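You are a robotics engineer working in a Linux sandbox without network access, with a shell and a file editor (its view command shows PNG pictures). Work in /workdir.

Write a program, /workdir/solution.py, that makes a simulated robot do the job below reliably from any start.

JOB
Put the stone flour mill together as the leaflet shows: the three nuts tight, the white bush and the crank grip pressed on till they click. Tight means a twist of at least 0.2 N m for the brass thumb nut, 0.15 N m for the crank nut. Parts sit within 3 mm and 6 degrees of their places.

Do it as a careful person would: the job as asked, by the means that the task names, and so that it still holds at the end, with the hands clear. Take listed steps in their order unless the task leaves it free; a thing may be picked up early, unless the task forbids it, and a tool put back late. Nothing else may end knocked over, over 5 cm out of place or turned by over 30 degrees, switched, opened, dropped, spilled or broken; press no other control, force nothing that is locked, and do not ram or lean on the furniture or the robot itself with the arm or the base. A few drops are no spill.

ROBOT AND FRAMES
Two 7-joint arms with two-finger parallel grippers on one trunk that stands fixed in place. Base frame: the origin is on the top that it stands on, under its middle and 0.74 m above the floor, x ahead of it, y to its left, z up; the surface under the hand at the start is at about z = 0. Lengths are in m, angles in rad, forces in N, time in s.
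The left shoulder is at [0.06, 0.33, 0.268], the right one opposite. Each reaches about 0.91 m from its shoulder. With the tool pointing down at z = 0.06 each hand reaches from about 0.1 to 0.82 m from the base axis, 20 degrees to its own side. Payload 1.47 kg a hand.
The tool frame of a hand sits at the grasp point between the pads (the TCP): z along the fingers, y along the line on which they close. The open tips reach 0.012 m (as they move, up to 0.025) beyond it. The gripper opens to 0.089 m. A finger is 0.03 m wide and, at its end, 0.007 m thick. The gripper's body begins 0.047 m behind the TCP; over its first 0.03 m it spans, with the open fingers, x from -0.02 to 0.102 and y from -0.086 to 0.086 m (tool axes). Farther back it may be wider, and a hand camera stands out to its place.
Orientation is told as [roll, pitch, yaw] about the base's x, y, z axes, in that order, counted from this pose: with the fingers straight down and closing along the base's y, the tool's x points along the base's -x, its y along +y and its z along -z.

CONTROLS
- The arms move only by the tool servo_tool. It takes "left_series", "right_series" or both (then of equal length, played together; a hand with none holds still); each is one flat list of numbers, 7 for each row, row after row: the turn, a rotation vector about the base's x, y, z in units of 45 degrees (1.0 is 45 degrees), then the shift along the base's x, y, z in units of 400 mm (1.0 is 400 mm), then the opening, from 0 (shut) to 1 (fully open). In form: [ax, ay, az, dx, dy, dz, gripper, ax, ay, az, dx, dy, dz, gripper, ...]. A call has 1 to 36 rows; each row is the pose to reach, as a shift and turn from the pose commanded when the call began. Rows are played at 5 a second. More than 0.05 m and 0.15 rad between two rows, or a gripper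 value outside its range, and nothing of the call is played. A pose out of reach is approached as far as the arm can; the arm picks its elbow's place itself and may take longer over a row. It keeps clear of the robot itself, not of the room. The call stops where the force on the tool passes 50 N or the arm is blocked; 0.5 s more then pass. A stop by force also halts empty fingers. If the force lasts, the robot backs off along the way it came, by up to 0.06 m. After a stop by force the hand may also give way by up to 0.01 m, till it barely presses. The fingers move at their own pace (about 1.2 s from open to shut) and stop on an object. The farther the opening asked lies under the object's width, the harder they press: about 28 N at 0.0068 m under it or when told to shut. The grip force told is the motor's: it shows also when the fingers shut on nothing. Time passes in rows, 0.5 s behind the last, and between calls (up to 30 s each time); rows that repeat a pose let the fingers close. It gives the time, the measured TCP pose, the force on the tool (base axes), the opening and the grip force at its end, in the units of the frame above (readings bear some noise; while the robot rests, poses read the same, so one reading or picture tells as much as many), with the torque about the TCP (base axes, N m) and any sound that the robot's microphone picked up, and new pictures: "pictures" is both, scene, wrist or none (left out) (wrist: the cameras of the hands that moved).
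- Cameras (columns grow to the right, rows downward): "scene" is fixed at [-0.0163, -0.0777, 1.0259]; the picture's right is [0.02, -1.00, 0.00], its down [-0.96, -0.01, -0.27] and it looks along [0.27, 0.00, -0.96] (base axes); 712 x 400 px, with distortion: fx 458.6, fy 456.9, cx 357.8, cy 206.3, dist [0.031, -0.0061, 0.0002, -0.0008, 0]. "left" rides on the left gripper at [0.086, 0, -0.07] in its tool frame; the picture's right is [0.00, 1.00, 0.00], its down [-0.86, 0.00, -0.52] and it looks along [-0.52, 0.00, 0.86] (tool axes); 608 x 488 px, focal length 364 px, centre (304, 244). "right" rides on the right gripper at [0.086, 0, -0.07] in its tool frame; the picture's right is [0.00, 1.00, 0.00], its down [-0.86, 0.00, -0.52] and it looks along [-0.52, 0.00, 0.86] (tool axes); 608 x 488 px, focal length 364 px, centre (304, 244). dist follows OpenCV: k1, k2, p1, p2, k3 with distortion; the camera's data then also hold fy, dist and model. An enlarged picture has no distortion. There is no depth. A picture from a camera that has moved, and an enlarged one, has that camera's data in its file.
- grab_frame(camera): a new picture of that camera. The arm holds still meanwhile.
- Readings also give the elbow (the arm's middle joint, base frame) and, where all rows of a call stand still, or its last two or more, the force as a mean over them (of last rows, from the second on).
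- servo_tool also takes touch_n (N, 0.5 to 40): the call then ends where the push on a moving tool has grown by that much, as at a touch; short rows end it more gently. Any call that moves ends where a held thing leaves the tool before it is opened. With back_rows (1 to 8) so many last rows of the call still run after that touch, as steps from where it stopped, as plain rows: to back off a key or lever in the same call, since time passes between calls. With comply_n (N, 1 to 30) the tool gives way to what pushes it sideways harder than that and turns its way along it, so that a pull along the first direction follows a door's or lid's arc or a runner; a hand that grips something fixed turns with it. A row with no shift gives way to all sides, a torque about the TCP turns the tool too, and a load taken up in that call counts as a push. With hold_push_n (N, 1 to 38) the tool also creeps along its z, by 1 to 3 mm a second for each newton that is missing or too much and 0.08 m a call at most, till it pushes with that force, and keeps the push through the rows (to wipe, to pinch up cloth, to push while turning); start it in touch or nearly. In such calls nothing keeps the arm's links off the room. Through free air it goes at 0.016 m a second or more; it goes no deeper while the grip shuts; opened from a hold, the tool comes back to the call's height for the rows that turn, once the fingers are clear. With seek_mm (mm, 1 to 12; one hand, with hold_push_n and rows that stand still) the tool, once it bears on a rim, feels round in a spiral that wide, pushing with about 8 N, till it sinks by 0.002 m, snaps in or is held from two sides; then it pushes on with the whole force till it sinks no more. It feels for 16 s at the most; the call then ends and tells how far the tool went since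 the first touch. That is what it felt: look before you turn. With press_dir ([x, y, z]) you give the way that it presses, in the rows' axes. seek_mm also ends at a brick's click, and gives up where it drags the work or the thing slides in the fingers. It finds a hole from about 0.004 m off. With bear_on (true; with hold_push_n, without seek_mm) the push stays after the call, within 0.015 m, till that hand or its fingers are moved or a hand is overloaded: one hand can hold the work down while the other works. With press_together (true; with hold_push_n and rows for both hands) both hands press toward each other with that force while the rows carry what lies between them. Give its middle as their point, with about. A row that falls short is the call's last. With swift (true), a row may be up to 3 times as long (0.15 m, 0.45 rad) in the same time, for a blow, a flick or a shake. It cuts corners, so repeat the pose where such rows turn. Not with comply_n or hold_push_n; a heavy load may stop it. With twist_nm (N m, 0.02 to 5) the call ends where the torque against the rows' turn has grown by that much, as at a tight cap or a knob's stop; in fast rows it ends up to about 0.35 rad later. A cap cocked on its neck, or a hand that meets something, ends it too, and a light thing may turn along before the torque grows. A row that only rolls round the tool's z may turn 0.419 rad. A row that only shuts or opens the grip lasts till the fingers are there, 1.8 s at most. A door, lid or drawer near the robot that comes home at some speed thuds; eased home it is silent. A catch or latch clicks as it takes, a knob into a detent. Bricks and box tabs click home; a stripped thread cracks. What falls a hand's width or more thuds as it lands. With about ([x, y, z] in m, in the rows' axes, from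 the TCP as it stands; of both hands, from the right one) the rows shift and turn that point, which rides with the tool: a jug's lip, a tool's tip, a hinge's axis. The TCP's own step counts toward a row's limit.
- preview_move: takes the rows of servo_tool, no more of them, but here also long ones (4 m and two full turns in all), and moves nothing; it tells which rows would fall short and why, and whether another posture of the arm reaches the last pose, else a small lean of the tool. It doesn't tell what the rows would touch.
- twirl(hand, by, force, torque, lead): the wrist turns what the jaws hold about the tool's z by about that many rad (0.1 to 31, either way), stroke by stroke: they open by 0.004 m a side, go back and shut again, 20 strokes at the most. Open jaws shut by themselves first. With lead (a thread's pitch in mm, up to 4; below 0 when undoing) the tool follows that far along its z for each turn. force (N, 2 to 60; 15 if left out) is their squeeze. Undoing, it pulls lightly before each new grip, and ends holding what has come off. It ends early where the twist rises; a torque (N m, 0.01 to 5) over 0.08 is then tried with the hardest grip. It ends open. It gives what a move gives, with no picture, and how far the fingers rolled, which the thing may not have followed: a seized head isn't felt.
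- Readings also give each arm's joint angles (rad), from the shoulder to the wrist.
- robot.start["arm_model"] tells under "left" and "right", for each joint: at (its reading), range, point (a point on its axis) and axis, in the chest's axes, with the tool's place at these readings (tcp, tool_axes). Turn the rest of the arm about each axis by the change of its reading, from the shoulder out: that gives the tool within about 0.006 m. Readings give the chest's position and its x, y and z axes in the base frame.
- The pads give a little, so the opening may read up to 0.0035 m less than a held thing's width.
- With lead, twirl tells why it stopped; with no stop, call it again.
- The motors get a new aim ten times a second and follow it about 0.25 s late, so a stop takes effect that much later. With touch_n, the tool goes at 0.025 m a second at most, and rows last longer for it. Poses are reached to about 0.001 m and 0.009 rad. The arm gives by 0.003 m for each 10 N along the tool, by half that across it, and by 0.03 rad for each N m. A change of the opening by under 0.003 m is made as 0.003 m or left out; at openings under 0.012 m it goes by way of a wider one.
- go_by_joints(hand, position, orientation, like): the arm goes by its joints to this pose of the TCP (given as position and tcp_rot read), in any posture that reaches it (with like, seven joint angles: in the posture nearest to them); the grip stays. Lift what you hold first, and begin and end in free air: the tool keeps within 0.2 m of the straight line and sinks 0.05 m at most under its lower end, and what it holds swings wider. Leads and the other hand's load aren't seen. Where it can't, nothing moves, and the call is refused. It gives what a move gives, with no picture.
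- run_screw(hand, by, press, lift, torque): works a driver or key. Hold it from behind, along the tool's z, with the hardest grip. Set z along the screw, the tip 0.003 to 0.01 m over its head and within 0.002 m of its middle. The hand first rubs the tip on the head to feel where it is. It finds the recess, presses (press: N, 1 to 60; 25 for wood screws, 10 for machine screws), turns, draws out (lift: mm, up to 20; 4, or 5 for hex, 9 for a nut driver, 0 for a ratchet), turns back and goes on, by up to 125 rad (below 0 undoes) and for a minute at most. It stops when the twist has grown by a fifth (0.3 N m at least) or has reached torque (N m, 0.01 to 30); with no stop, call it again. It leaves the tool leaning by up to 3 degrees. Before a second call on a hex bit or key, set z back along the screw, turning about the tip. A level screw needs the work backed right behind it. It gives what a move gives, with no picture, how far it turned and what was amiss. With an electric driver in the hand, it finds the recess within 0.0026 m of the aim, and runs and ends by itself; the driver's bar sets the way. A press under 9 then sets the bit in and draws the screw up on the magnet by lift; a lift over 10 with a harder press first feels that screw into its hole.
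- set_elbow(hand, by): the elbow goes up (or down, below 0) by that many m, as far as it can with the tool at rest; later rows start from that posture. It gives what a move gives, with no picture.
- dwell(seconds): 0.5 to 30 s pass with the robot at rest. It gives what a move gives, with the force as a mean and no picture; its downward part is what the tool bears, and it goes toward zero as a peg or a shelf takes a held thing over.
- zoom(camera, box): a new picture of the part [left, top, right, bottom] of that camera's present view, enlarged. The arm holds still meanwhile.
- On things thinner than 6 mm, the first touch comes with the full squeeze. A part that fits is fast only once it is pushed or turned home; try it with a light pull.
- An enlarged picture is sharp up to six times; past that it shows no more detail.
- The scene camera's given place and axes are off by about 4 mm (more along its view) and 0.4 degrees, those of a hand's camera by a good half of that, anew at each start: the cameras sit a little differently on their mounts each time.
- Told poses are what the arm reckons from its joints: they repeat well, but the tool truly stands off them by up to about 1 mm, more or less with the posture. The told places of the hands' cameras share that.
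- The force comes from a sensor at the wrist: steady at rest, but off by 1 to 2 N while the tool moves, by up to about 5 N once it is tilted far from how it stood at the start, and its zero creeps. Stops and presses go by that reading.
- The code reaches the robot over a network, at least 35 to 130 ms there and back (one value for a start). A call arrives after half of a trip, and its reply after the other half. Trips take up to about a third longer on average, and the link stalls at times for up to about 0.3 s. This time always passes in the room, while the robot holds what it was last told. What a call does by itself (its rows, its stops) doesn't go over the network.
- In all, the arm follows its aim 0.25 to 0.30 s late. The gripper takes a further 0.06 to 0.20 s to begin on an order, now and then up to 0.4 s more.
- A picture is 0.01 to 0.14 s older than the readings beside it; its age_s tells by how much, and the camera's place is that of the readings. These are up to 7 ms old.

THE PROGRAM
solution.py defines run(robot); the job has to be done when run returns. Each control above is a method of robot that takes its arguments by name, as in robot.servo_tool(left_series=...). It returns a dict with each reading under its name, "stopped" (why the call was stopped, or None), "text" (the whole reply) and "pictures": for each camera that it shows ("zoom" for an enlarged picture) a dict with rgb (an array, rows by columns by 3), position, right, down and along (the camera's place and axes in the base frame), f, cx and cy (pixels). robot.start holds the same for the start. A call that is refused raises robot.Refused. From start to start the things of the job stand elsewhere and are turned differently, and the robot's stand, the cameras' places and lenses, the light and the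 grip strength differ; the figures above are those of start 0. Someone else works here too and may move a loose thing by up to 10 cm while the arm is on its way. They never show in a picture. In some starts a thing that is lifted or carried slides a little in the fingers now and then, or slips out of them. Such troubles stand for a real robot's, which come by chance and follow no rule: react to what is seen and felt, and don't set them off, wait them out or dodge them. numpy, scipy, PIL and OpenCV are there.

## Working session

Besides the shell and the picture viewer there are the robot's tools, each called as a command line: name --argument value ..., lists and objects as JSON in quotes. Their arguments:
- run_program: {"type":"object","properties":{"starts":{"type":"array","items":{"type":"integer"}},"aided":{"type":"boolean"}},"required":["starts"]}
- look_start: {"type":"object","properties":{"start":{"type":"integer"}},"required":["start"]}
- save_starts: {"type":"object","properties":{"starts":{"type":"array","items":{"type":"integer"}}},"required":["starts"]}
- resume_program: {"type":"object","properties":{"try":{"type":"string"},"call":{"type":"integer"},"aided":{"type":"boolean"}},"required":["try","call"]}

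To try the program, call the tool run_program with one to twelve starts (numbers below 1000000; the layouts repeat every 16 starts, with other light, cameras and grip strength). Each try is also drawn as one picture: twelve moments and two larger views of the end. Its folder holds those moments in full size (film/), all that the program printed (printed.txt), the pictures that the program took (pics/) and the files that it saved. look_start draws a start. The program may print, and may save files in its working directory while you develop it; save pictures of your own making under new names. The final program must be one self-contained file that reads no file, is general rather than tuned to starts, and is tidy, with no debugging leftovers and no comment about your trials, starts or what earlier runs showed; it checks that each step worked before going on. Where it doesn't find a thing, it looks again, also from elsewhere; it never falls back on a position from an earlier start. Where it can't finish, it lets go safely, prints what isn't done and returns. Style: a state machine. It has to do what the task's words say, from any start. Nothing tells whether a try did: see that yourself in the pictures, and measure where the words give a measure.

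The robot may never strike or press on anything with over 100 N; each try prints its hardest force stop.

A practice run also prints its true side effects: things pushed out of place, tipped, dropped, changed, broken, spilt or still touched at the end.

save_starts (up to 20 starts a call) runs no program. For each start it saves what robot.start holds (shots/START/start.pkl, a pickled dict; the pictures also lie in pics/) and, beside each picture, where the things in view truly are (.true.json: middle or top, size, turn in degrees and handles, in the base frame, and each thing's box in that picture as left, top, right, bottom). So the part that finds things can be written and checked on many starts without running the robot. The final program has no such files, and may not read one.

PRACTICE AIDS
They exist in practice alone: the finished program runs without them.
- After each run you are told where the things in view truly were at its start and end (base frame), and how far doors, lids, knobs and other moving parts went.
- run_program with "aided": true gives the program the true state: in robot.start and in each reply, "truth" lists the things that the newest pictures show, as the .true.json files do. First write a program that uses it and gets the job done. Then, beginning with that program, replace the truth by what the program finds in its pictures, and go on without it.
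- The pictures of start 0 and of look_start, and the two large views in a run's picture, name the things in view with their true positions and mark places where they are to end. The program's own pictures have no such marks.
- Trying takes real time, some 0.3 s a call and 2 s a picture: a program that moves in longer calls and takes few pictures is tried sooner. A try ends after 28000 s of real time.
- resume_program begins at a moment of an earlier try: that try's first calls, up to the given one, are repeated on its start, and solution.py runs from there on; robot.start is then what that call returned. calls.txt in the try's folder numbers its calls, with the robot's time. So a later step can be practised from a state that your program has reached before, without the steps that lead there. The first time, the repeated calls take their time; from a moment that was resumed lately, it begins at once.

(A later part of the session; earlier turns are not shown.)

View /workdir/work/m.png

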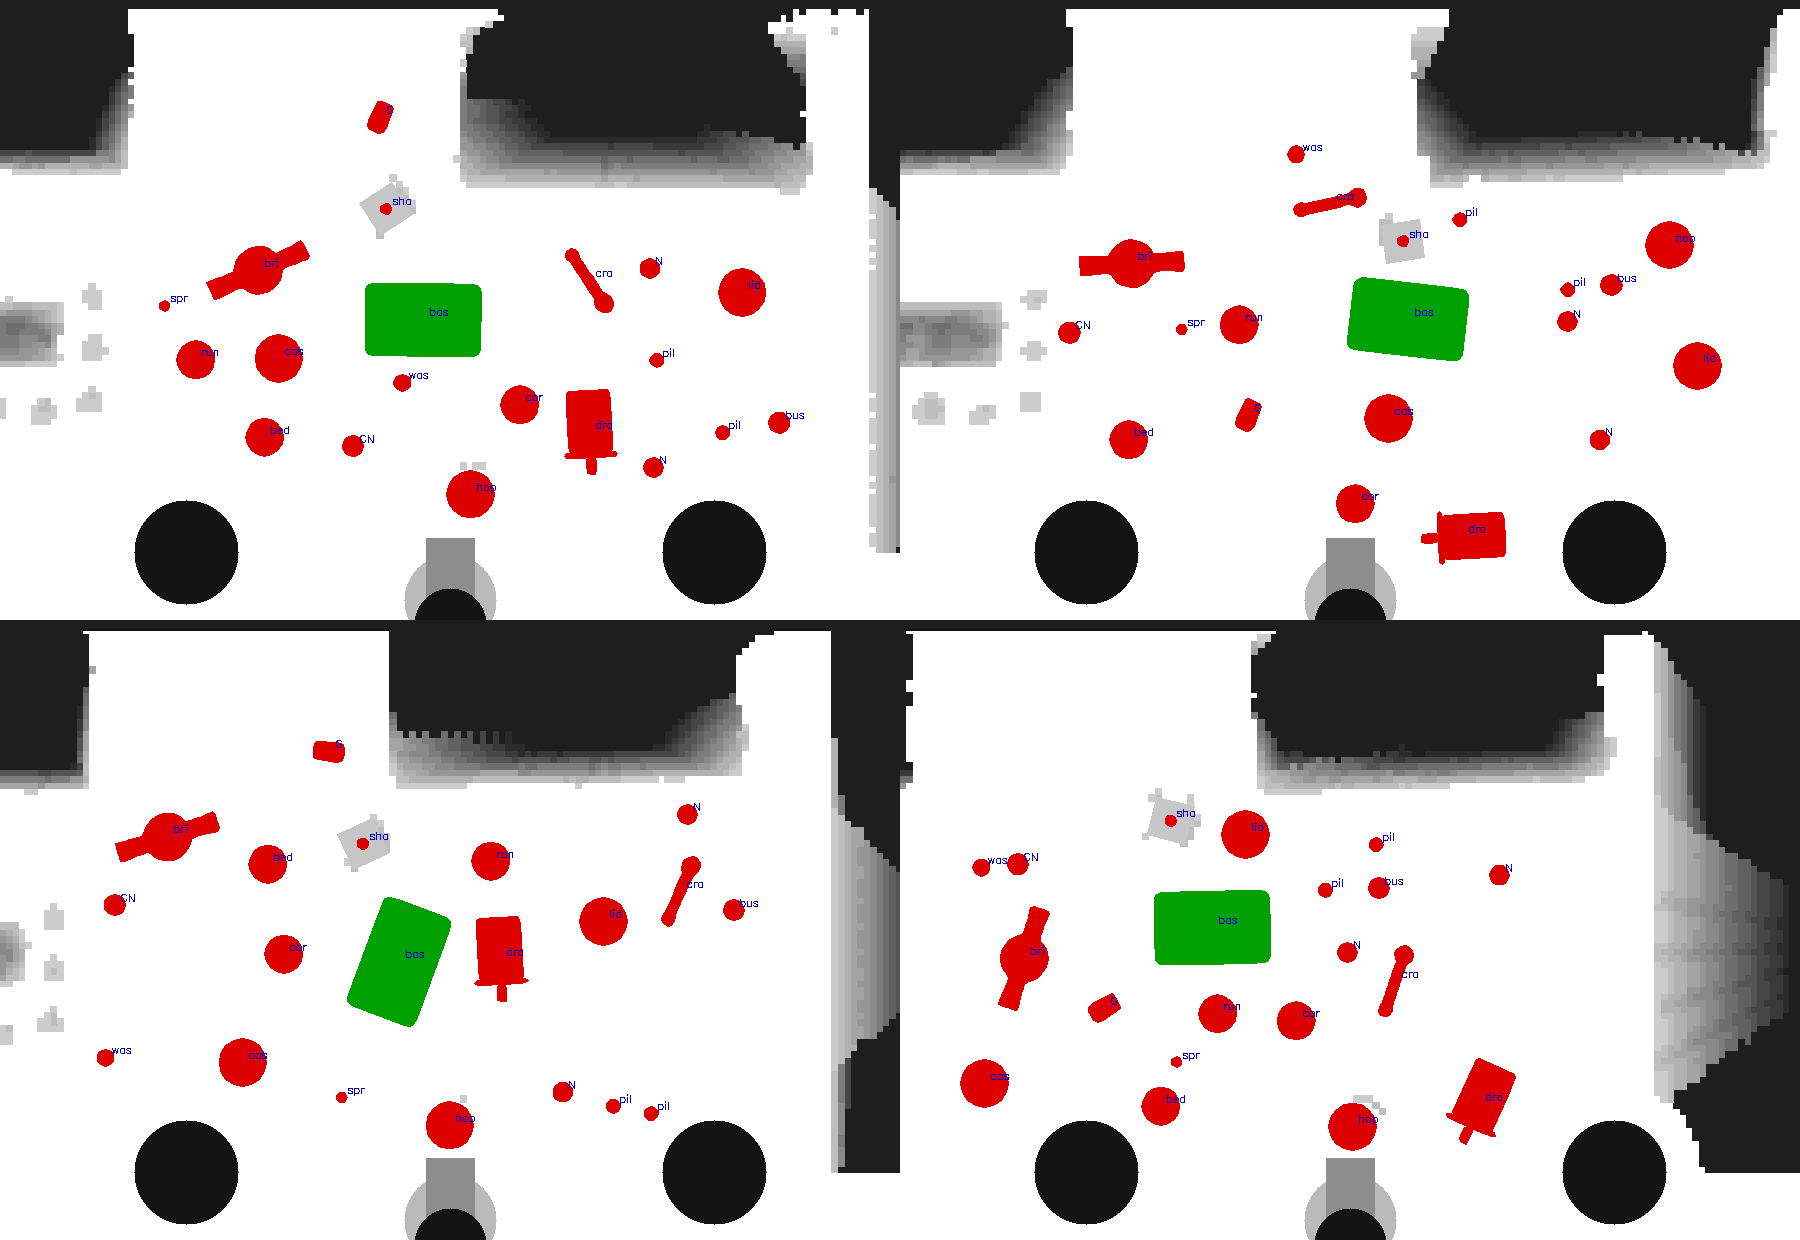

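```bash
cd /workdir/work; wc -l src/*.py; cat src/a_geometry.py src/c_parts.py
```

```text
   272 src/a_geometry.py
   193 src/b_vision.py
   170 src/c_parts.py
   269 src/d_arm.py
   249 src/e_room.py
   267 src/f_find.py
   270 src/g_plan.py
   507 src/h_job.py
     4 src/z_run.py
  2201 total
"""Assembles the stone flour mill as its leaflet shows.

The hand cameras survey the table, a wire model of each part is fitted to close
pictures before it is picked and again before it is fitted, and every fit is felt
and looked at before the state machine goes on to the leaflet's next step.
"""
import collections
import enum
import functools
import itertools
import math
from dataclasses import dataclass, field

import cv2
import numpy as np
from scipy.optimize import least_squares, linear_sum_assignment
from scipy.spatial.transform import Rotation

cv2.setNumThreads(1)
MM = 0.001
TURN = 2 * math.pi
UP = np.array([0.0, 0.0, 1.0])


# ---------------------------------------------------------------- geometry

def wrap(angle, period=TURN):
    """The angle brought into one period around zero."""
    return (angle + period / 2) % period - period / 2


def turned(vector):
    return Rotation.from_rotvec(vector).as_matrix()


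def turn_of(matrix):
    return Rotation.from_matrix(matrix).as_rotvec()


def about_z(angle):
    c, s = math.cos(angle), math.sin(angle)
    return np.array([[c, -s, 0.0], [s, c, 0.0], [0.0, 0.0, 1.0]])


def unit(vectors):
    return vectors / np.maximum(np.linalg.norm(vectors, axis=-1, keepdims=True), 1e-12)


def cross(a, b):
    return np.array([a[1] * b[2] - a[2] * b[1], a[2] * b[0] - a[0] * b[2], a[0] * b[1] - a[1] * b[0]])


def angle_about(axis, a, b):
    """The turn about an axis that takes one direction across it to another."""
    return math.atan2(cross(a, b) @ axis, a @ b)


def apart(a, b):
    """The distance between two points as seen from above."""
    return math.hypot(a[0] - b[0], a[1] - b[1])


class Pose:
    """A rigid placement; `a @ b` chains two, and calling one maps points."""

    def __init__(self, p=(0.0, 0.0, 0.0), R=None):
        self.p = np.array(p, float)
        self.R = np.eye(3) if R is None else np.array(R, float)

    def __matmul__(self, other):
        return Pose(self(other.p), self.R @ other.R)

    def __call__(self, points):
        return np.asarray(points) @ self.R.T + self.p

    @property
    def inverse(self):
        return Pose(-self.R.T @ self.p, self.R.T)

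    @property
    def yaw(self):
        """The heading, taken from the y axis."""
        return math.atan2(-self.R[0, 1], self.R[1, 1])

    @property
    def lean(self):
        """The angle between the z axis and straight up."""
        return math.acos(np.clip(self.R[2, 2], -1, 1))

    def shifted(self, by):
        return Pose(self.p + by, self.R)

    def raised(self, by):
        return Pose(self.p + by * UP, self.R)

    def advanced(self, by):
        return Pose(self.p + by * self.R[:, 2], self.R)

    def angle_to(self, other):
        return math.acos(min(max((np.sum(self.R * other.R) - 1) / 2, -1), 1))

    def spun(self, angle, around=None):
        """Turned about the vertical through a point (its own origin if none is given)."""
        around = self.p if around is None else around
        return Pose(around + about_z(angle) @ (self.p - around), about_z(angle) @ self.R)


def flat(x, y, z=0.0, yaw=0.0):
    return Pose((x, y, z), about_z(yaw))


# ---------------------------------------------------------------- solids (sizes in mm)

def arc(radius, start=0.0, end=360.0, at=(0.0, 0.0), count=None):
    count = count or max(3, round(abs(end - start) / 7.5) + 1)
    angles = np.radians(np.linspace(start, end, count))
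    return np.column_stack([at[0] + radius * np.cos(angles), at[1] + radius * np.sin(angles)])


def hexagon(across_flats):
    return arc(across_flats / math.sqrt(3), 30, 390, count=7)


def rectangle(x0, x1, y0, y1, corner=0.0):
    if not corner:
        return np.array([(x1, y1), (x0, y1), (x0, y0), (x1, y0)], float)
    centres = [(x1 - corner, y1 - corner), (x0 + corner, y1 - corner),
               (x0 + corner, y0 + corner), (x1 - corner, y0 + corner)]
    return np.vstack([arc(corner, 90 * i, 90 * i + 90, c, 5) for i, c in enumerate(centres)])


def along(points, step, closed=True):
    """Evenly spaced points and directions on a polyline."""
    points = np.vstack([points, points[:1]]) if closed else np.asarray(points)
    legs = np.diff(points, axis=0)
    ends = np.concatenate([[0.0], np.cumsum(np.linalg.norm(legs, axis=1))])
    count = max(1, round(ends[-1] / step))
    marks = (np.arange(count) + 0.5) * ends[-1] / count
    leg = np.clip(np.searchsorted(ends, marks) - 1, 0, len(legs) - 1)
    ways = unit(legs[leg])
    return points[leg] + ways * (marks - ends[leg])[:, None], ways


def level(loop, z):
    return np.column_stack([loop, np.full(len(loop), z)])


class Stencil:
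    """Tells which points of a plane lie well within an outline that may have holes."""
    CELL = 0.15 * MM

    def __init__(self, loops):
        self.low = loops[0].min(0) - 3 * self.CELL
        size = np.ceil((loops[0].max(0) - self.low) / self.CELL).astype(int) + 4
        image = np.zeros(size[::-1], np.uint8)
        for i, loop in enumerate(loops):
            corners = np.round(((loop - self.low) / self.CELL - 0.5) * 16).astype(np.int32)
            cv2.fillPoly(image, [corners], int(i == 0), shift=4)
        self.image = cv2.erode(image, np.ones((3, 3), np.uint8)).astype(bool)

    def holds(self, a, b):
        rows, columns = self.image.shape
        i = np.clip((b - self.low[1]) / self.CELL, 0, rows - 1).astype(np.int32)
        j = np.clip((a - self.low[0]) / self.CELL, 0, columns - 1).astype(np.int32)
        return self.image[i, j]


class Lathe:
    """A solid of revolution: a closed profile of (radius, height), anticlockwise."""

    def __init__(self, profile, at=(0.0, 0.0)):
        self.profile = np.array(profile, float) * MM
        self.at = np.array([at[0], at[1], 0.0]) * MM
        section = self.profile.copy()
        section[section[:, 0] == 0, 0] = -MM
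        self.stencil = Stencil([section])
        radius = self.profile[:, 0].max()
        self.low = self.at + (-radius, -radius, self.profile[:, 1].min())
        self.high = self.at + (radius, radius, self.profile[:, 1].max())

    def holds(self, points):
        q = points - self.at
        return self.stencil.holds(np.hypot(q[..., 0], q[..., 1]), q[..., 2])

    def edges(self, eye, step):
        eye = eye - self.at
        bearing, distance = math.atan2(eye[1], eye[0]), math.hypot(eye[0], eye[1])
        for (r0, z0), (r1, z1) in zip(self.profile, np.roll(self.profile, -1, axis=0)):
            if r0 > 0:
                angles = np.linspace(0, TURN, max(12, round(TURN * r0 / step)), endpoint=False)
                c, s = np.cos(angles), np.sin(angles)
                yield self.at + level(np.column_stack([c, s]) * r0, z0), level(np.column_stack([-s, c]), 0.0)
            if r0 > 0 and z1 - z0 > 2 * MM:
                grazing = (r0 + (r1 - r0) / (z1 - z0) * (eye[2] - z0)) / max(distance, 1e-9)
                for side in (-1, 1) if abs(grazing) < 1 else ():
                    angle = bearing + side * math.acos(grazing)
                    c, s = math.cos(angle), math.sin(angle)
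                    yield along(self.at + [(r0 * c, r0 * s, z0), (r1 * c, r1 * s, z1)], step, False)


class Prism:
    """An outline with holes, drawn out between two heights."""

    def __init__(self, loops, z0, z1):
        self.loops = [np.array(loop, float) * MM for loop in loops]
        self.stencil = Stencil(self.loops)
        self.low = np.append(self.loops[0].min(0), z0 * MM)
        self.high = np.append(self.loops[0].max(0), z1 * MM)

    def holds(self, points):
        between = (points[..., 2] > self.low[2] + 0.1 * MM) & (points[..., 2] < self.high[2] - 0.1 * MM)
        return between & self.stencil.holds(points[..., 0], points[..., 1])

    def edges(self, eye, step):
        for loop in self.loops:
            yield along(level(loop, self.low[2]), step)
            yield along(level(loop, self.high[2]), step)
            if len(loop) <= 7:
                for x, y in loop[:6]:
                    yield along(np.array([(x, y, self.low[2]), (x, y, self.high[2])]), step, False)


class Wire:
    """A line on a surface, with no body of its own."""

    def __init__(self, points, closed=True):
        self.points, self.closed = np.array(points, float) * MM, closed
        self.low, self.high = self.points.min(0), self.points.max(0)

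    def holds(self, points):
        return np.zeros(points.shape[:-1], bool)

    def edges(self, eye, step):
        yield along(self.points, step, self.closed)


class Box:
    """A plain body that hides and obstructs, but has no edges to fit."""

    def __init__(self, x0, x1, y0, y1, z0, z1):
        self.low, self.high = np.sort(np.array([(x0, y0, z0), (x1, y1, z1)], float) * MM, axis=0)

    def holds(self, points):
        return np.ones(points.shape[:-1], bool)


def block(x0, x1, y0, y1, z0, z1):
    return Prism([rectangle(x0, x1, y0, y1)], z0, z1)


def tube(inner, outer, z0, z1, bevel=0.0, at=(0.0, 0.0)):
    """A tube or rod whose top is bevelled on the outside."""
    top = [(outer, z1 - bevel), (outer - bevel, z1)] if bevel else [(outer, z1)]
    return Lathe([(inner, z0), (outer, z0), *top, (inner, z1)], at)


def hidden(points, eye, bodies):
    """Which points are out of an eye's sight behind bodies, each a (solids, pose) pair."""
    out = np.zeros(len(points), bool)
    for solids, pose in bodies:
        local = pose.inverse(points)
        ways = unit(pose.inverse(eye) - local)
        slope = 1 / np.where(np.abs(ways) < 1e-9, 1e-9, ways)
        for solid in solids:
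            a, b = (solid.low - local) * slope, (solid.high - local) * slope
            enter, leave = np.maximum(np.minimum(a, b).max(1), 0.3 * MM), np.maximum(a, b).min(1)
            i = np.flatnonzero((leave > enter) & ~out)
            if len(i):
                share = np.linspace(0, 1, 40) ** 1.4
                depth = enter[i, None] + (leave - enter)[i, None] * share
                out[i] = solid.holds(local[i, None] + depth[..., None] * ways[i, None]).any(1)
    return out


# ---------------------------------------------------------------- the kit (sizes in mm)

SIXTH = TURN / 6
THREAD = 1 * MM
ALL_ROUND = tuple(range(0, 360, 15))


class Hold:
    """Where the jaws can take an upright part: its width there, the place of their tips, their headings."""

    def __init__(self, width, tips, at=(0, 0), headings=ALL_ROUND):
        self.width, self.spot, self.headings = width * MM, np.array([*at, tips]) * MM, np.radians(headings)
        self.opening = self.width + min(16 * MM, 2 * self.width + 8 * MM)


class Kind:
    """A sort of part: its shape upright on its foot, its colour against the table's (lightness, red and blue on a
    log scale, and how much they vary), its holds (the first is the one for fitting it), and the turn after
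    which it looks the same (none if it is round)."""

    def __init__(self, name, solids, colour, holds, period=0.0):
        self.name, self.solids, self.holds, self.period = name, solids, holds, period
        self.colour, gloss = np.array(colour[:3]), colour[3]
        self.shades = np.array([0.2 * gloss, *(0.025 + 0.1 * gloss * np.abs(self.colour[1:]))])
        self.low = np.min([solid.low for solid in solids], axis=0)
        self.high = np.max([solid.high for solid in solids], axis=0)
        self.middle, self.height = (self.low + self.high) / 2, self.high[2]
        self.corners = np.array(list(itertools.product(*zip(self.low, self.high))))


def ring(outer, height, bevel, inner, lead_in):
    return Lathe([(inner, 0), (outer, 0), (outer, height - bevel), (outer - bevel, height),
                  (inner + lead_in, height), (inner, height - lead_in)])


def knob(radius, height):
    return Lathe([(0, 0), (7, 0), (7, 5), (radius, 5), (radius, height - 0.9), (radius - 0.9, height), (0, height)])


def base_solids():
    return [Prism([rectangle(-72, 72, -45, 45, 8)], 0, 46), Prism([rectangle(-71, 71, -44, 44, 7)], 46, 47),
            tube(0, 26.1, 47, 51, 1.2), tube(0, 3.9, 51, 81.5, 1.2),
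            *(tube(0, 2.95, 47, 119.3, 1.0, (x, 0)) for x in (-54, 54)),
            Wire([(-29.8, -45.02, 3), (29.8, -45.02, 3), (29.8, -45.02, 39), (-29.8, -45.02, 39)])]


def drawer_solids():
    """The origin lies where the front plate meets the box."""
    return [Prism([rectangle(-27.3, 27.3, 0, 77.2), rectangle(-24.2, 24.2, 0.01, 74.1)], 0, 27.3),
            block(-24.2, 24.2, 0, 74.1, 0, 3.2), block(-33.6, 33.6, -5.8, 0, 0, 32.6),
            Prism([rectangle(-5.8, 5.8, -27.7, -5.8, 2)], 6, 25.3)]


def runner_solids():
    return [Lathe([(10.5, 0), (23.7, 0), (23.7, 19), (22.7, 20), (10.5, 20)]),
            Prism([arc(10.45), hexagon(12.3)], 10, 20), tube(4.2, 10.45, 0, 10),
            *(Wire(level(arc(2.9, at=at), 20)) for at in arc(14.4, 0, 300, count=6))]


def bridge_solids():
    half = np.vstack([[(38, -10.9), (65.2, -12.5), (65.2, 12.5), (38, 10.9)], arc(29.8, 21.5, 158.5, count=24)])
    return [Prism([np.vstack([half, -half]), arc(16.5), arc(3.8, at=(54, 0)), arc(3.8, at=(-54, 0))], 0, 7.5)]


def crank_solids():
    outline = np.vstack([arc(11.9, 34.3, 325.7, count=40), arc(9, -132, 132, (72, 0), 34)])
    return [Prism([outline, hexagon(10.5)], 0, 7.7), tube(0, 3, 7.7, 25.3, 0.9, (72, 0))]


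def shaft_solids():
    return [Prism([hexagon(11.5)], 1, 10), tube(0, 7, 10, 93.1), Prism([hexagon(10)], 93.1, 99.2),
            Prism([hexagon(8.4)], 100.5, 100.7), tube(0, 3, 100.7, 114.7, 1.0)]


def hopper_solids():
    return [Lathe([(12.5, 0), (15.5, 0), (15.5, 5), (18, 5), (29.6, 36), (29.6, 56), (27.6, 56), (26.6, 55),
                   (26.6, 36), (12.5, 5)])]


def plug(bore, stem, step, flange, height):
    return Lathe([(bore, 0), (stem, 0), (stem, step), (flange, step), (flange, height - 0.85),
                  (flange - 0.85, height), (bore, height)])


def grip_solids():
    return [Lathe([(3.2, 0), (8.9, 0), (10.85, 1.9), (10.85, 19.2), (12.3, 28), (10.8, 35), (6.1, 37.5), (0, 37.5),
                   (0, 20), (3.2, 20)])]


ACROSS, LENGTHWISE, SLANTING = (0, 180), (90, 270), (-35, 35, 145, 215)
PIN = (72, 0)
GREEN, WOOD, BLACK, STEEL = (-0.4, -0.1, 0.01, 1), (-0.05, 0.19, -0.2, 1.3), (-0.7, 0, 0.01, 1.3), (-0.1, 0, 0, 1.6)
BASE = Kind("base", base_solids(), GREEN, [Hold(7.8, 55, headings=ACROSS + SLANTING)], TURN)
CORK = Kind("cork pad", [ring(23.7, 8, 0.5, 4.25, 1)], (-0.24, 0.31, -0.32, 1), [Hold(47.2, 1.5)])
DRAWER = Kind("drawer", drawer_solids(), WOOD, [Hold(11.6, 7, (0, -23), LENGTHWISE), Hold(54.6, 8, (0, 35), LENGTHWISE),
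                                                Hold(3.1, 10, (0, 75.6), ACROSS)], TURN)
SPRING = Kind("spring", [tube(4.9, 6.6, 1.3, 14.8)], STEEL, [Hold(14, 3)])
BED = Kind("bed stone", [ring(23.7, 16, 0.9, 7.9, 1)], (-0.35, 0.01, 0, 1), [Hold(48, 3)])
RUNNER = Kind("runner stone", runner_solids(), (0.12, 0.11, -0.14, 1), [Hold(48, 4)], SIXTH)
PILLAR = Kind("pillar", [ring(8.75, 53, 0.5, 3.5, 0.7)], BLACK, [Hold(18, 30)])
CASING = Kind("casing", [ring(29.7, 53, 0.7, 26.7, 0.7)], (-0.35, 0, 0, 1.3), [Hold(59.6, 30)])
BRIDGE = Kind("bridge", bridge_solids(), GREEN, [Hold(59, 1.3, headings=ACROSS), Hold(59, 1.3, headings=SLANTING)],
              TURN / 2)
NUT = Kind("brass nut", [knob(12.35, 17)], (-0.1, 0.38, -0.55, 3), [Hold(25.4, 6)])
HOPPER = Kind("hopper", hopper_solids(), (-1.0, 0.52, -0.44, 2), [Hold(59.8, 37)])
SHAFT = Kind("shaft", shaft_solids(), STEEL, [Hold(14, 80)], SIXTH)
LID = Kind("lid", [Lathe([(9.4, 0), (26, 0), (26, 6), (29.7, 6), (29.7, 13.1), (28.9, 13.9), (10.3, 13.9),
                          (9.4, 13)])], WOOD, [Hold(59, 7)])
BUSH = Kind("bush", [plug(7.3, 9, 7.5, 13.25, 15.9)], (0.32, 0.02, -0.01, 1), [Hold(26.8, 9)])
CRANK = Kind("crank", crank_solids(), GREEN, [Hold(13.8, 1.3, (29, 0), ACROSS), Hold(24, 1.3, headings=SLANTING)], TURN)
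WASHER = Kind("washer", [ring(10.55, 4.8, 0.4, 3.45, 0.6)], (0.2, 0.01, 0.01, 2), [Hold(21.2, 0.9)])
CRANK_NUT = Kind("crank nut", [knob(13.3, 17.2)], BLACK, [Hold(27.2, 6)])
GRIP = Kind("crank grip", grip_solids(), WOOD, [Hold(24.6, 20)])
HOLDER = Kind("shaft in its holder", [Prism([rectangle(-24, 24, -24, 24, 2), rectangle(-8, 8, -8, 8)], 0, 31.5),
                                      tube(0, 7, 31.5, 98), tube(0, 3, 98, 119.7)], WOOD, [], TURN / 4)


class State(enum.Enum):
    SURVEY = "look over the table and find the parts"
    CHOOSE = "work out what is to be done next"
    LOCATE = "look at a part from close by"
    SEARCH = "give up the place where a part was thought to be"
    GRASP = "pick it up"
    SET_DOWN = "put it on a free spot of the table"
    ALIGN = "bring it over the mill and measure both"
    INSERT = "lower it to its seat"
    SLIDE = "push the drawer in"
    CHECK = "let go and see that it sits"
    TIGHTEN = "turn a nut tight"
    PRESS = "press the bush home"
    SQUEEZE = "squeeze the grip home"
    FINISH = "set the crank as the leaflet shows it"
    RECOVER = "get clear after trouble"
    LEAVE = "take the hands away and report"


class Step:
    """One part's fitting. Its seat lies in the frame of the part it ends on (the height in that of the base);
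    it meets the part it slips over at the entry height, is set with so much push (N),
    and may rest proud of its seat until it is made fast."""

    def __init__(self, kind, at, entry, onto=BASE, over=None, push=12.0, fasten=None, proud=0.0, twist=0.0):
        self.kind, self.at, self.entry, self.proud = kind, np.array(at) * MM, entry * MM, proud * MM
        self.onto, self.over, self.push, self.fasten, self.twist = onto, over or onto, push, fasten, twist
        self.period = SIXTH if kind is CRANK else kind.period


LEAFLET = [
    Step(CORK, (0, 0, 51), 81.5),
    Step(DRAWER, (0, -45, 5), 5, push=6),
    Step(SPRING, (0, 0, 59), 81.5),
    Step(BED, (0, 0, 59), 78),
    Step(RUNNER, (0, 0, 75.5), 81.5),
    Step(PILLAR, (54, 0, 47), 119),
    Step(PILLAR, (-54, 0, 47), 119),
    Step(CASING, (0, 0, 47), 95.5),
    Step(BRIDGE, (0, 0, 100), 119),
    Step(NUT, (54, 0, 107.5), 119, fasten=State.TIGHTEN, proud=6.5, twist=0.2),
    Step(NUT, (-54, 0, 107.5), 119, fasten=State.TIGHTEN, proud=6.5, twist=0.2),
    Step(HOPPER, (0, 0, 102.3), 107.5, BRIDGE),
    Step(SHAFT, (0, 0, 83.4), 95.5, RUNNER),
    Step(LID, (0, 0, 152.3), 158.3, HOPPER),
    Step(BUSH, (0, 0, 158.3), 176.5, LID, SHAFT, fasten=State.PRESS, proud=1.2),
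    Step(CRANK, (0, 0, 176.3), 183, SHAFT, push=5),
    Step(WASHER, (0, 0, 184.2), 198, SHAFT),
    Step(CRANK_NUT, (0, 0, 188.6), 198, SHAFT, fasten=State.TIGHTEN, proud=5.8, twist=0.15),
    Step(GRIP, (*PIN, 184.2), 201.6, CRANK, push=2.5, fasten=State.SQUEEZE, proud=1.5),
]
```

```bash
cd /workdir/work; cat src/d_arm.py
```

```text
# ---------------------------------------------------------------- the arms

OPEN = 0.0888
DOWN = np.diag([-1.0, 1.0, -1.0])
MOUNT = Pose((0.0855, 0.0, -0.0695), turned((0.0, -0.5436, 0.0)) @ about_z(math.pi / 2))
SIDES = ("left", "right")
UPPER_ARM, FOREARM, ELBOW_SET, WRIST, WRIST_OFFSET = 0.2977, 0.3512, 0.2225, 0.247, 0.076
LINK_RADIUS = 0.055


class Trouble(Exception):
    """A step did not go as it should; the state machine decides what comes next."""


def hand_pose(p, yaw, pitch=0.0):
    """A tool pose with the fingers down, pitched about the line on which they close."""
    return Pose(p, about_z(yaw) @ turned((0.0, pitch, 0.0)) @ DOWN)


def tip_length(opening):
    """How far the finger tips reach beyond the TCP."""
    return math.sqrt(0.055 ** 2 - (0.035465 - (OPEN - opening) / 2) ** 2) - 0.030


def line(start, goal, step=0.04, turn=0.13):
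    """Rows from one pose straight to another."""
    swing = turn_of(goal.R @ start.R.T)
    count = max(1, math.ceil(np.linalg.norm(goal.p - start.p) / step), math.ceil(np.linalg.norm(swing) / turn))
    return [Pose(start.p + (goal.p - start.p) * share, turned(swing * share) @ start.R)
            for share in np.arange(1, count + 1) / count]


def path(start, legs):
    """Rows along several legs, each a goal with the length of its rows."""
    rows = []
    for goal, step in legs:
        rows += line(rows[-1] if rows else start, goal, step)
    return rows


def fingers(opening):
    """The two fingers as solids in the tool's frame."""
    half, tip = opening / 2 / MM, tip_length(opening) / MM
    return [Box(-15, 15, side * half, side * (half + thick), tip - high, tip - low)
            for side in (-1, 1) for thick, low, high in ((7.3, 0, 11), (14, 11, 58))]


def hand_body(opening):
    """The rest of the gripper, its camera and the wrist as solids in the tool's frame."""
    half, tip = opening / 2 / MM, tip_length(opening) / MM
    knuckle = min(86, half + 50)
    return [Box(-19, 19, -half - 25, half + 25, -70, tip - 58), Box(-27, 27, -50, 50, -100, -47),
            Box(-19, 19, -knuckle, knuckle, -100, -min(35 + 0.6 * half, 58)), Box(-38, 38, -50, 50, -160, -100),
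            Box(27, 103, -17, 17, -100, -62), Box(-56, -35, -25, 25, -118, -78), Box(-46, 46, -46, 46, -300, -160)]


def finger_lines(opening):
    """The straight edges of the fingers that their own camera sees."""
    half, tip = opening / 2 / MM, tip_length(opening) / MM - 1.25
    lines = []
    for s in (-1, 1):
        lines += [[(-10, s * half, tip), (10, s * half, tip)],
                  [(-14, s * half, tip - 5), (-14, s * half, tip - 32)],
                  [(15, s * (half + 6.95), tip - 5), (15, s * (half + 6.95), tip - 16)]]
    return [Wire(points, closed=False) for points in lines]


def camera_mount(pictures):
    """How a camera sits on its hand, from where its pictures show the open fingers."""
    freedom = Freedom((8 * MM,) * 3, (5 * MM,) * 3 + (0.003,) * 3)
    mounts = [fit_model(finger_lines(OPEN), Pose(), [View(picture, MOUNT)], freedom, pivot=MOUNT.p).pose.inverse
              for picture in pictures]
    shift = np.median([mount.p for mount in mounts], axis=0)
    return min(mounts, key=lambda mount: np.linalg.norm(mount.p - shift)) @ MOUNT


class Arm:
    """One arm: its latest readings, the pose it was last told, what it holds, and its camera."""

    def __init__(self, robot, side):
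        self.robot, self.side = robot, side
        self.sign = 1 if side == "left" else -1
        self.model = {name: np.array(value, float) for name, value in robot.start["arm_model"][side].items()}
        self.chest = np.array(robot.start["chest position"], float)
        self.shoulder = self.chest + self.model["point"][0]
        self.parking = hand_pose((0.28, self.sign * 0.73, 0.34), self.sign * 1.07 + math.pi)
        self.mount, self.lens, self.grey = MOUNT, robot.start["pictures"][side], None
        self.opening = OPEN
        self.load = self.in_hand = self.retreat = None
        self.note(robot.start)
        self.aim = self.tool

    def note(self, reply):
        def reading(name):
            return np.array(reply[f"{self.side}_{name}"], float)

        self.tool = Pose(reading("position"), Rotation.from_euler("xyz", reading("tcp_rot")).as_matrix() @ DOWN)
        self.force, self.joints = reading("wrist_force"), reading("joint angles")
        self.width = float(reading("gripper_width"))
        self.reply = reply
        if self.load:
            self.load.pose = self.tool @ self.in_hand

    @property
    def spine(self):
        """Points along the arm from its foot to its wrist."""
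        return np.vstack([np.linspace(self.shoulder * (1, 1, 0), self.shoulder, 9), self.frames(self.joints)[1]])

    @property
    def clicked(self):
        return any(sound in str(self.reply.get("heard")) for sound in ("snap", "click"))

    # -- posture

    def posture(self, pose):
        """The joint angles that reach a pose with the elbow straight up, and the spare reach."""
        hub, z = pose((0.0, 0.0, -WRIST)) - self.shoulder, pose.R[:, 2]
        forearm = unit(hub * (1, 1, 0))
        for _ in range(6):
            offset = unit(forearm - (forearm @ z) * z)
            x, y, up = hub - WRIST_OFFSET * offset
            bearing, out = math.atan2(y, x), math.hypot(x, y)
            span = math.hypot(out, up)
            bend = (UPPER_ARM ** 2 + span ** 2 - FOREARM ** 2) / (2 * UPPER_ARM * span)
            upper = math.atan2(up, out) + math.acos(min(max(bend, -1), 1))
            fore = math.atan2(up - UPPER_ARM * math.sin(upper), out - UPPER_ARM * math.cos(upper)) - ELBOW_SET
            forearm = np.array([math.cos(fore) * math.cos(bearing), math.cos(fore) * math.sin(bearing), math.sin(fore)])
        across = np.array([-math.sin(bearing), math.cos(bearing), 0.0])
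        roll = angle_about(forearm, across, cross(forearm, z))
        wind = angle_about(z, offset, pose.R[:, 0])
        joints = np.array([-self.sign * bearing, 1.392 - upper, 0.0, 0.1815 + upper - fore, -self.sign * roll,
                           math.acos(min(max(forearm @ z, -1), 1)), -self.sign * wind])
        return joints, UPPER_ARM + FOREARM - 5 * MM - span

    def frames(self, joints):
        """The tool's pose at these joint angles, and points along the arm from the shoulder to the wrist."""
        pose, points = Pose(self.chest), []
        for point, R in zip(self.model["point"], turned(self.model["axis"] * (joints - self.model["at"])[:, None])):
            points.append(pose(point))
            pose = pose @ Pose(point - R @ point, R)
        links = np.vstack([np.linspace(points[a], points[b], 6)[1:] for a, b in ((1, 3), (3, 4))])
        return pose @ Pose(self.model["tcp"], self.model["tool_axes"].T), links

    def swing(self, start, goal):
        """What the arm passes through when its joints turn evenly from one posture to another."""
        count = 3 + int(np.abs(goal - start) @ (20, 15, 10, 15, 8, 8, 3))
        return [self.frames(joints) for joints in np.linspace(start, goal, count)]

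    def within_reach(self, pose):
        inward = unit((self.shoulder - pose.p) * (1, 1, 0))
        for _ in range(60):
            if self.posture(pose)[1] >= 0.008:
                break
            pose = pose.shifted(0.004 * inward)
        return pose

    # -- motion

    def series(self, rows):
        values, turn = [], np.zeros(3)
        for pose in rows:
            short = turn_of(pose.R @ self.aim.R.T)
            turn = short if np.linalg.norm(short - turn) < math.pi else short - TURN * unit(short)
            values += [*turn / (math.pi / 4), *(pose.p - self.aim.p) / 0.4, min(max(self.opening / OPEN, 0.0), 1.0)]
        return [float(value) for value in values]

    def servo(self, rows, **options):
        self.note(self.robot.servo_tool(**{f"{self.side}_series": self.series(rows)}, pictures="none", **options))

    def arrived(self, goal):
        """Tells whether the tool got to where it was sent, and keeps track of the pose it was told."""
        off, twist, load = self.tool.p - goal.p, turn_of(self.tool.R @ goal.R.T), np.linalg.norm(self.force)
        there = np.linalg.norm(off) < (4 + 0.4 * load) * MM and np.linalg.norm(twist) < 0.04
        there, trust = there and not self.reply["stopped"], 0.15 * (load < 4)
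        self.aim = Pose(goal.p + trust * off, turned(trust * twist) @ goal.R) if there else self.tool
        return there

    def play(self, rows, **options):
        """Plays rows and tells whether all of them were reached."""
        while rows:
            now, rows = rows[:36], rows[36:]
            self.servo(now, **options)
            if not self.arrived(now[-1]):
                return False
        return True

    def move(self, goal, step=0.04, **options):
        return self.play(line(self.aim, goal, step), **options)

    def roll(self, angle, step=0.4, **options):
        """Turns the tool clockwise about its own axis, once the jaws are at their opening."""
        angles = np.linspace(0, angle, 1 + math.ceil(abs(angle) / step))
        return self.play([self.aim @ flat(0, 0, yaw=part) for part in angles], **options)

    def wind_to(self, angle):
        """Rolls till the last joint stands at this angle, counted clockwise."""
        return self.roll(angle + self.sign * self.joints[6])

    def set_opening(self, opening):
        self.opening = opening
        self.play([self.aim])

    def swing_to(self, goal):
        """Goes by the joints to a pose, in the plain elbow-up posture, or else along the same way in rows."""
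        orientation, joints = Rotation.from_matrix(goal.R @ DOWN).as_euler("xyz"), self.posture(goal)[0]
        try:
            self.note(self.robot.go_by_joints(hand=self.side, position=goal.p.tolist(),
                                              orientation=orientation.tolist(), like=joints.tolist()))
        except self.robot.Refused:
            stops = [tool for tool, _ in self.swing(self.joints, joints)[1:-1]] + [goal]
            return self.play(path(self.aim, [(stop, 0.04) for stop in stops]))
        return self.arrived(goal)

    def twirl(self, by, torque):
        """Screws on what lies between the jaws, and tells whether the torque was reached."""
        self.note(self.robot.twirl(hand=self.side, by=by, torque=torque, lead=THREAD / MM))
        self.aim, self.opening = self.tool, self.width
        return "torque" in str(self.reply["stopped"])

    def back_off(self):
        """Opens the jaws a little and goes back to the free pose that the tool came from."""
        goal, self.retreat, self.opening = self.retreat, None, min(self.width + 0.016, OPEN)
        self.play([self.aim] + line(self.aim, Pose(goal.p, self.aim.R), 0.012))

    def lean(self, force):
        """Presses straight down, making up for the arm's give, and tells whether something clicked."""
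        outward, start = unit((self.aim.p - self.shoulder) * (1, 1, 0)), self.aim
        clicked = False
        for _ in range(16):
            more = min(force + 2 - self.force[2], 4)
            goal = self.aim.shifted(MM * (0.12 * self.force * (1, 1, 0) - more * (0.45 * UP + 0.2 * outward)))
            self.servo([goal])
            self.aim, clicked = goal, self.clicked
            if clicked or self.reply["stopped"] or self.force[2] > force or start.p[2] - self.tool.p[2] > 6 * MM:
                break
        if self.reply["stopped"]:
            self.aim = self.tool
        self.move(start, 4 * MM)
        return clicked

    # -- the camera

    def view_of(self, picture, tool=None):
        tool = tool or self.tool
        return View(picture, tool @ self.mount, [(fingers(self.width), tool)])

    def shots(self, pictures):
        """Shots from wide pictures, each with the tool's pose and the robot's links.
        The first ones also tell how the camera sits and how it shows the table."""
        if self.grey is None:
            self.mount = camera_mount([picture for picture, _, _ in pictures])
            self.grey = table_grey([self.view_of(picture) for picture, _, _ in pictures])
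        return [Shot(self.view_of(picture, tool), self.grey, links) for picture, tool, links in pictures]

    def picture(self):
        return self.robot.grab_frame(camera=self.side)["pictures"][self.side]

    def close_view(self, points, margin=4 * MM):
        """An enlarged picture that takes in the given points."""
        whole = self.view_of(self.lens)
        size = whole.size.astype(float)
        pixels = np.clip(whole.project(points), 0, size)
        span = np.ptp(pixels, axis=0) + 2 * margin / abs(whole.grain(np.mean(points, axis=0)))
        half = size / 2 * np.clip((span / size).max(), 1 / 6, 1.0)
        middle = np.clip((pixels.min(0) + pixels.max(0)) / 2, half, size - half)
        box = [int(round(value)) for value in (*(middle - half), *(middle + half))]
        return self.view_of(self.robot.zoom(camera=self.side, box=box)["pictures"]["zoom"])
```

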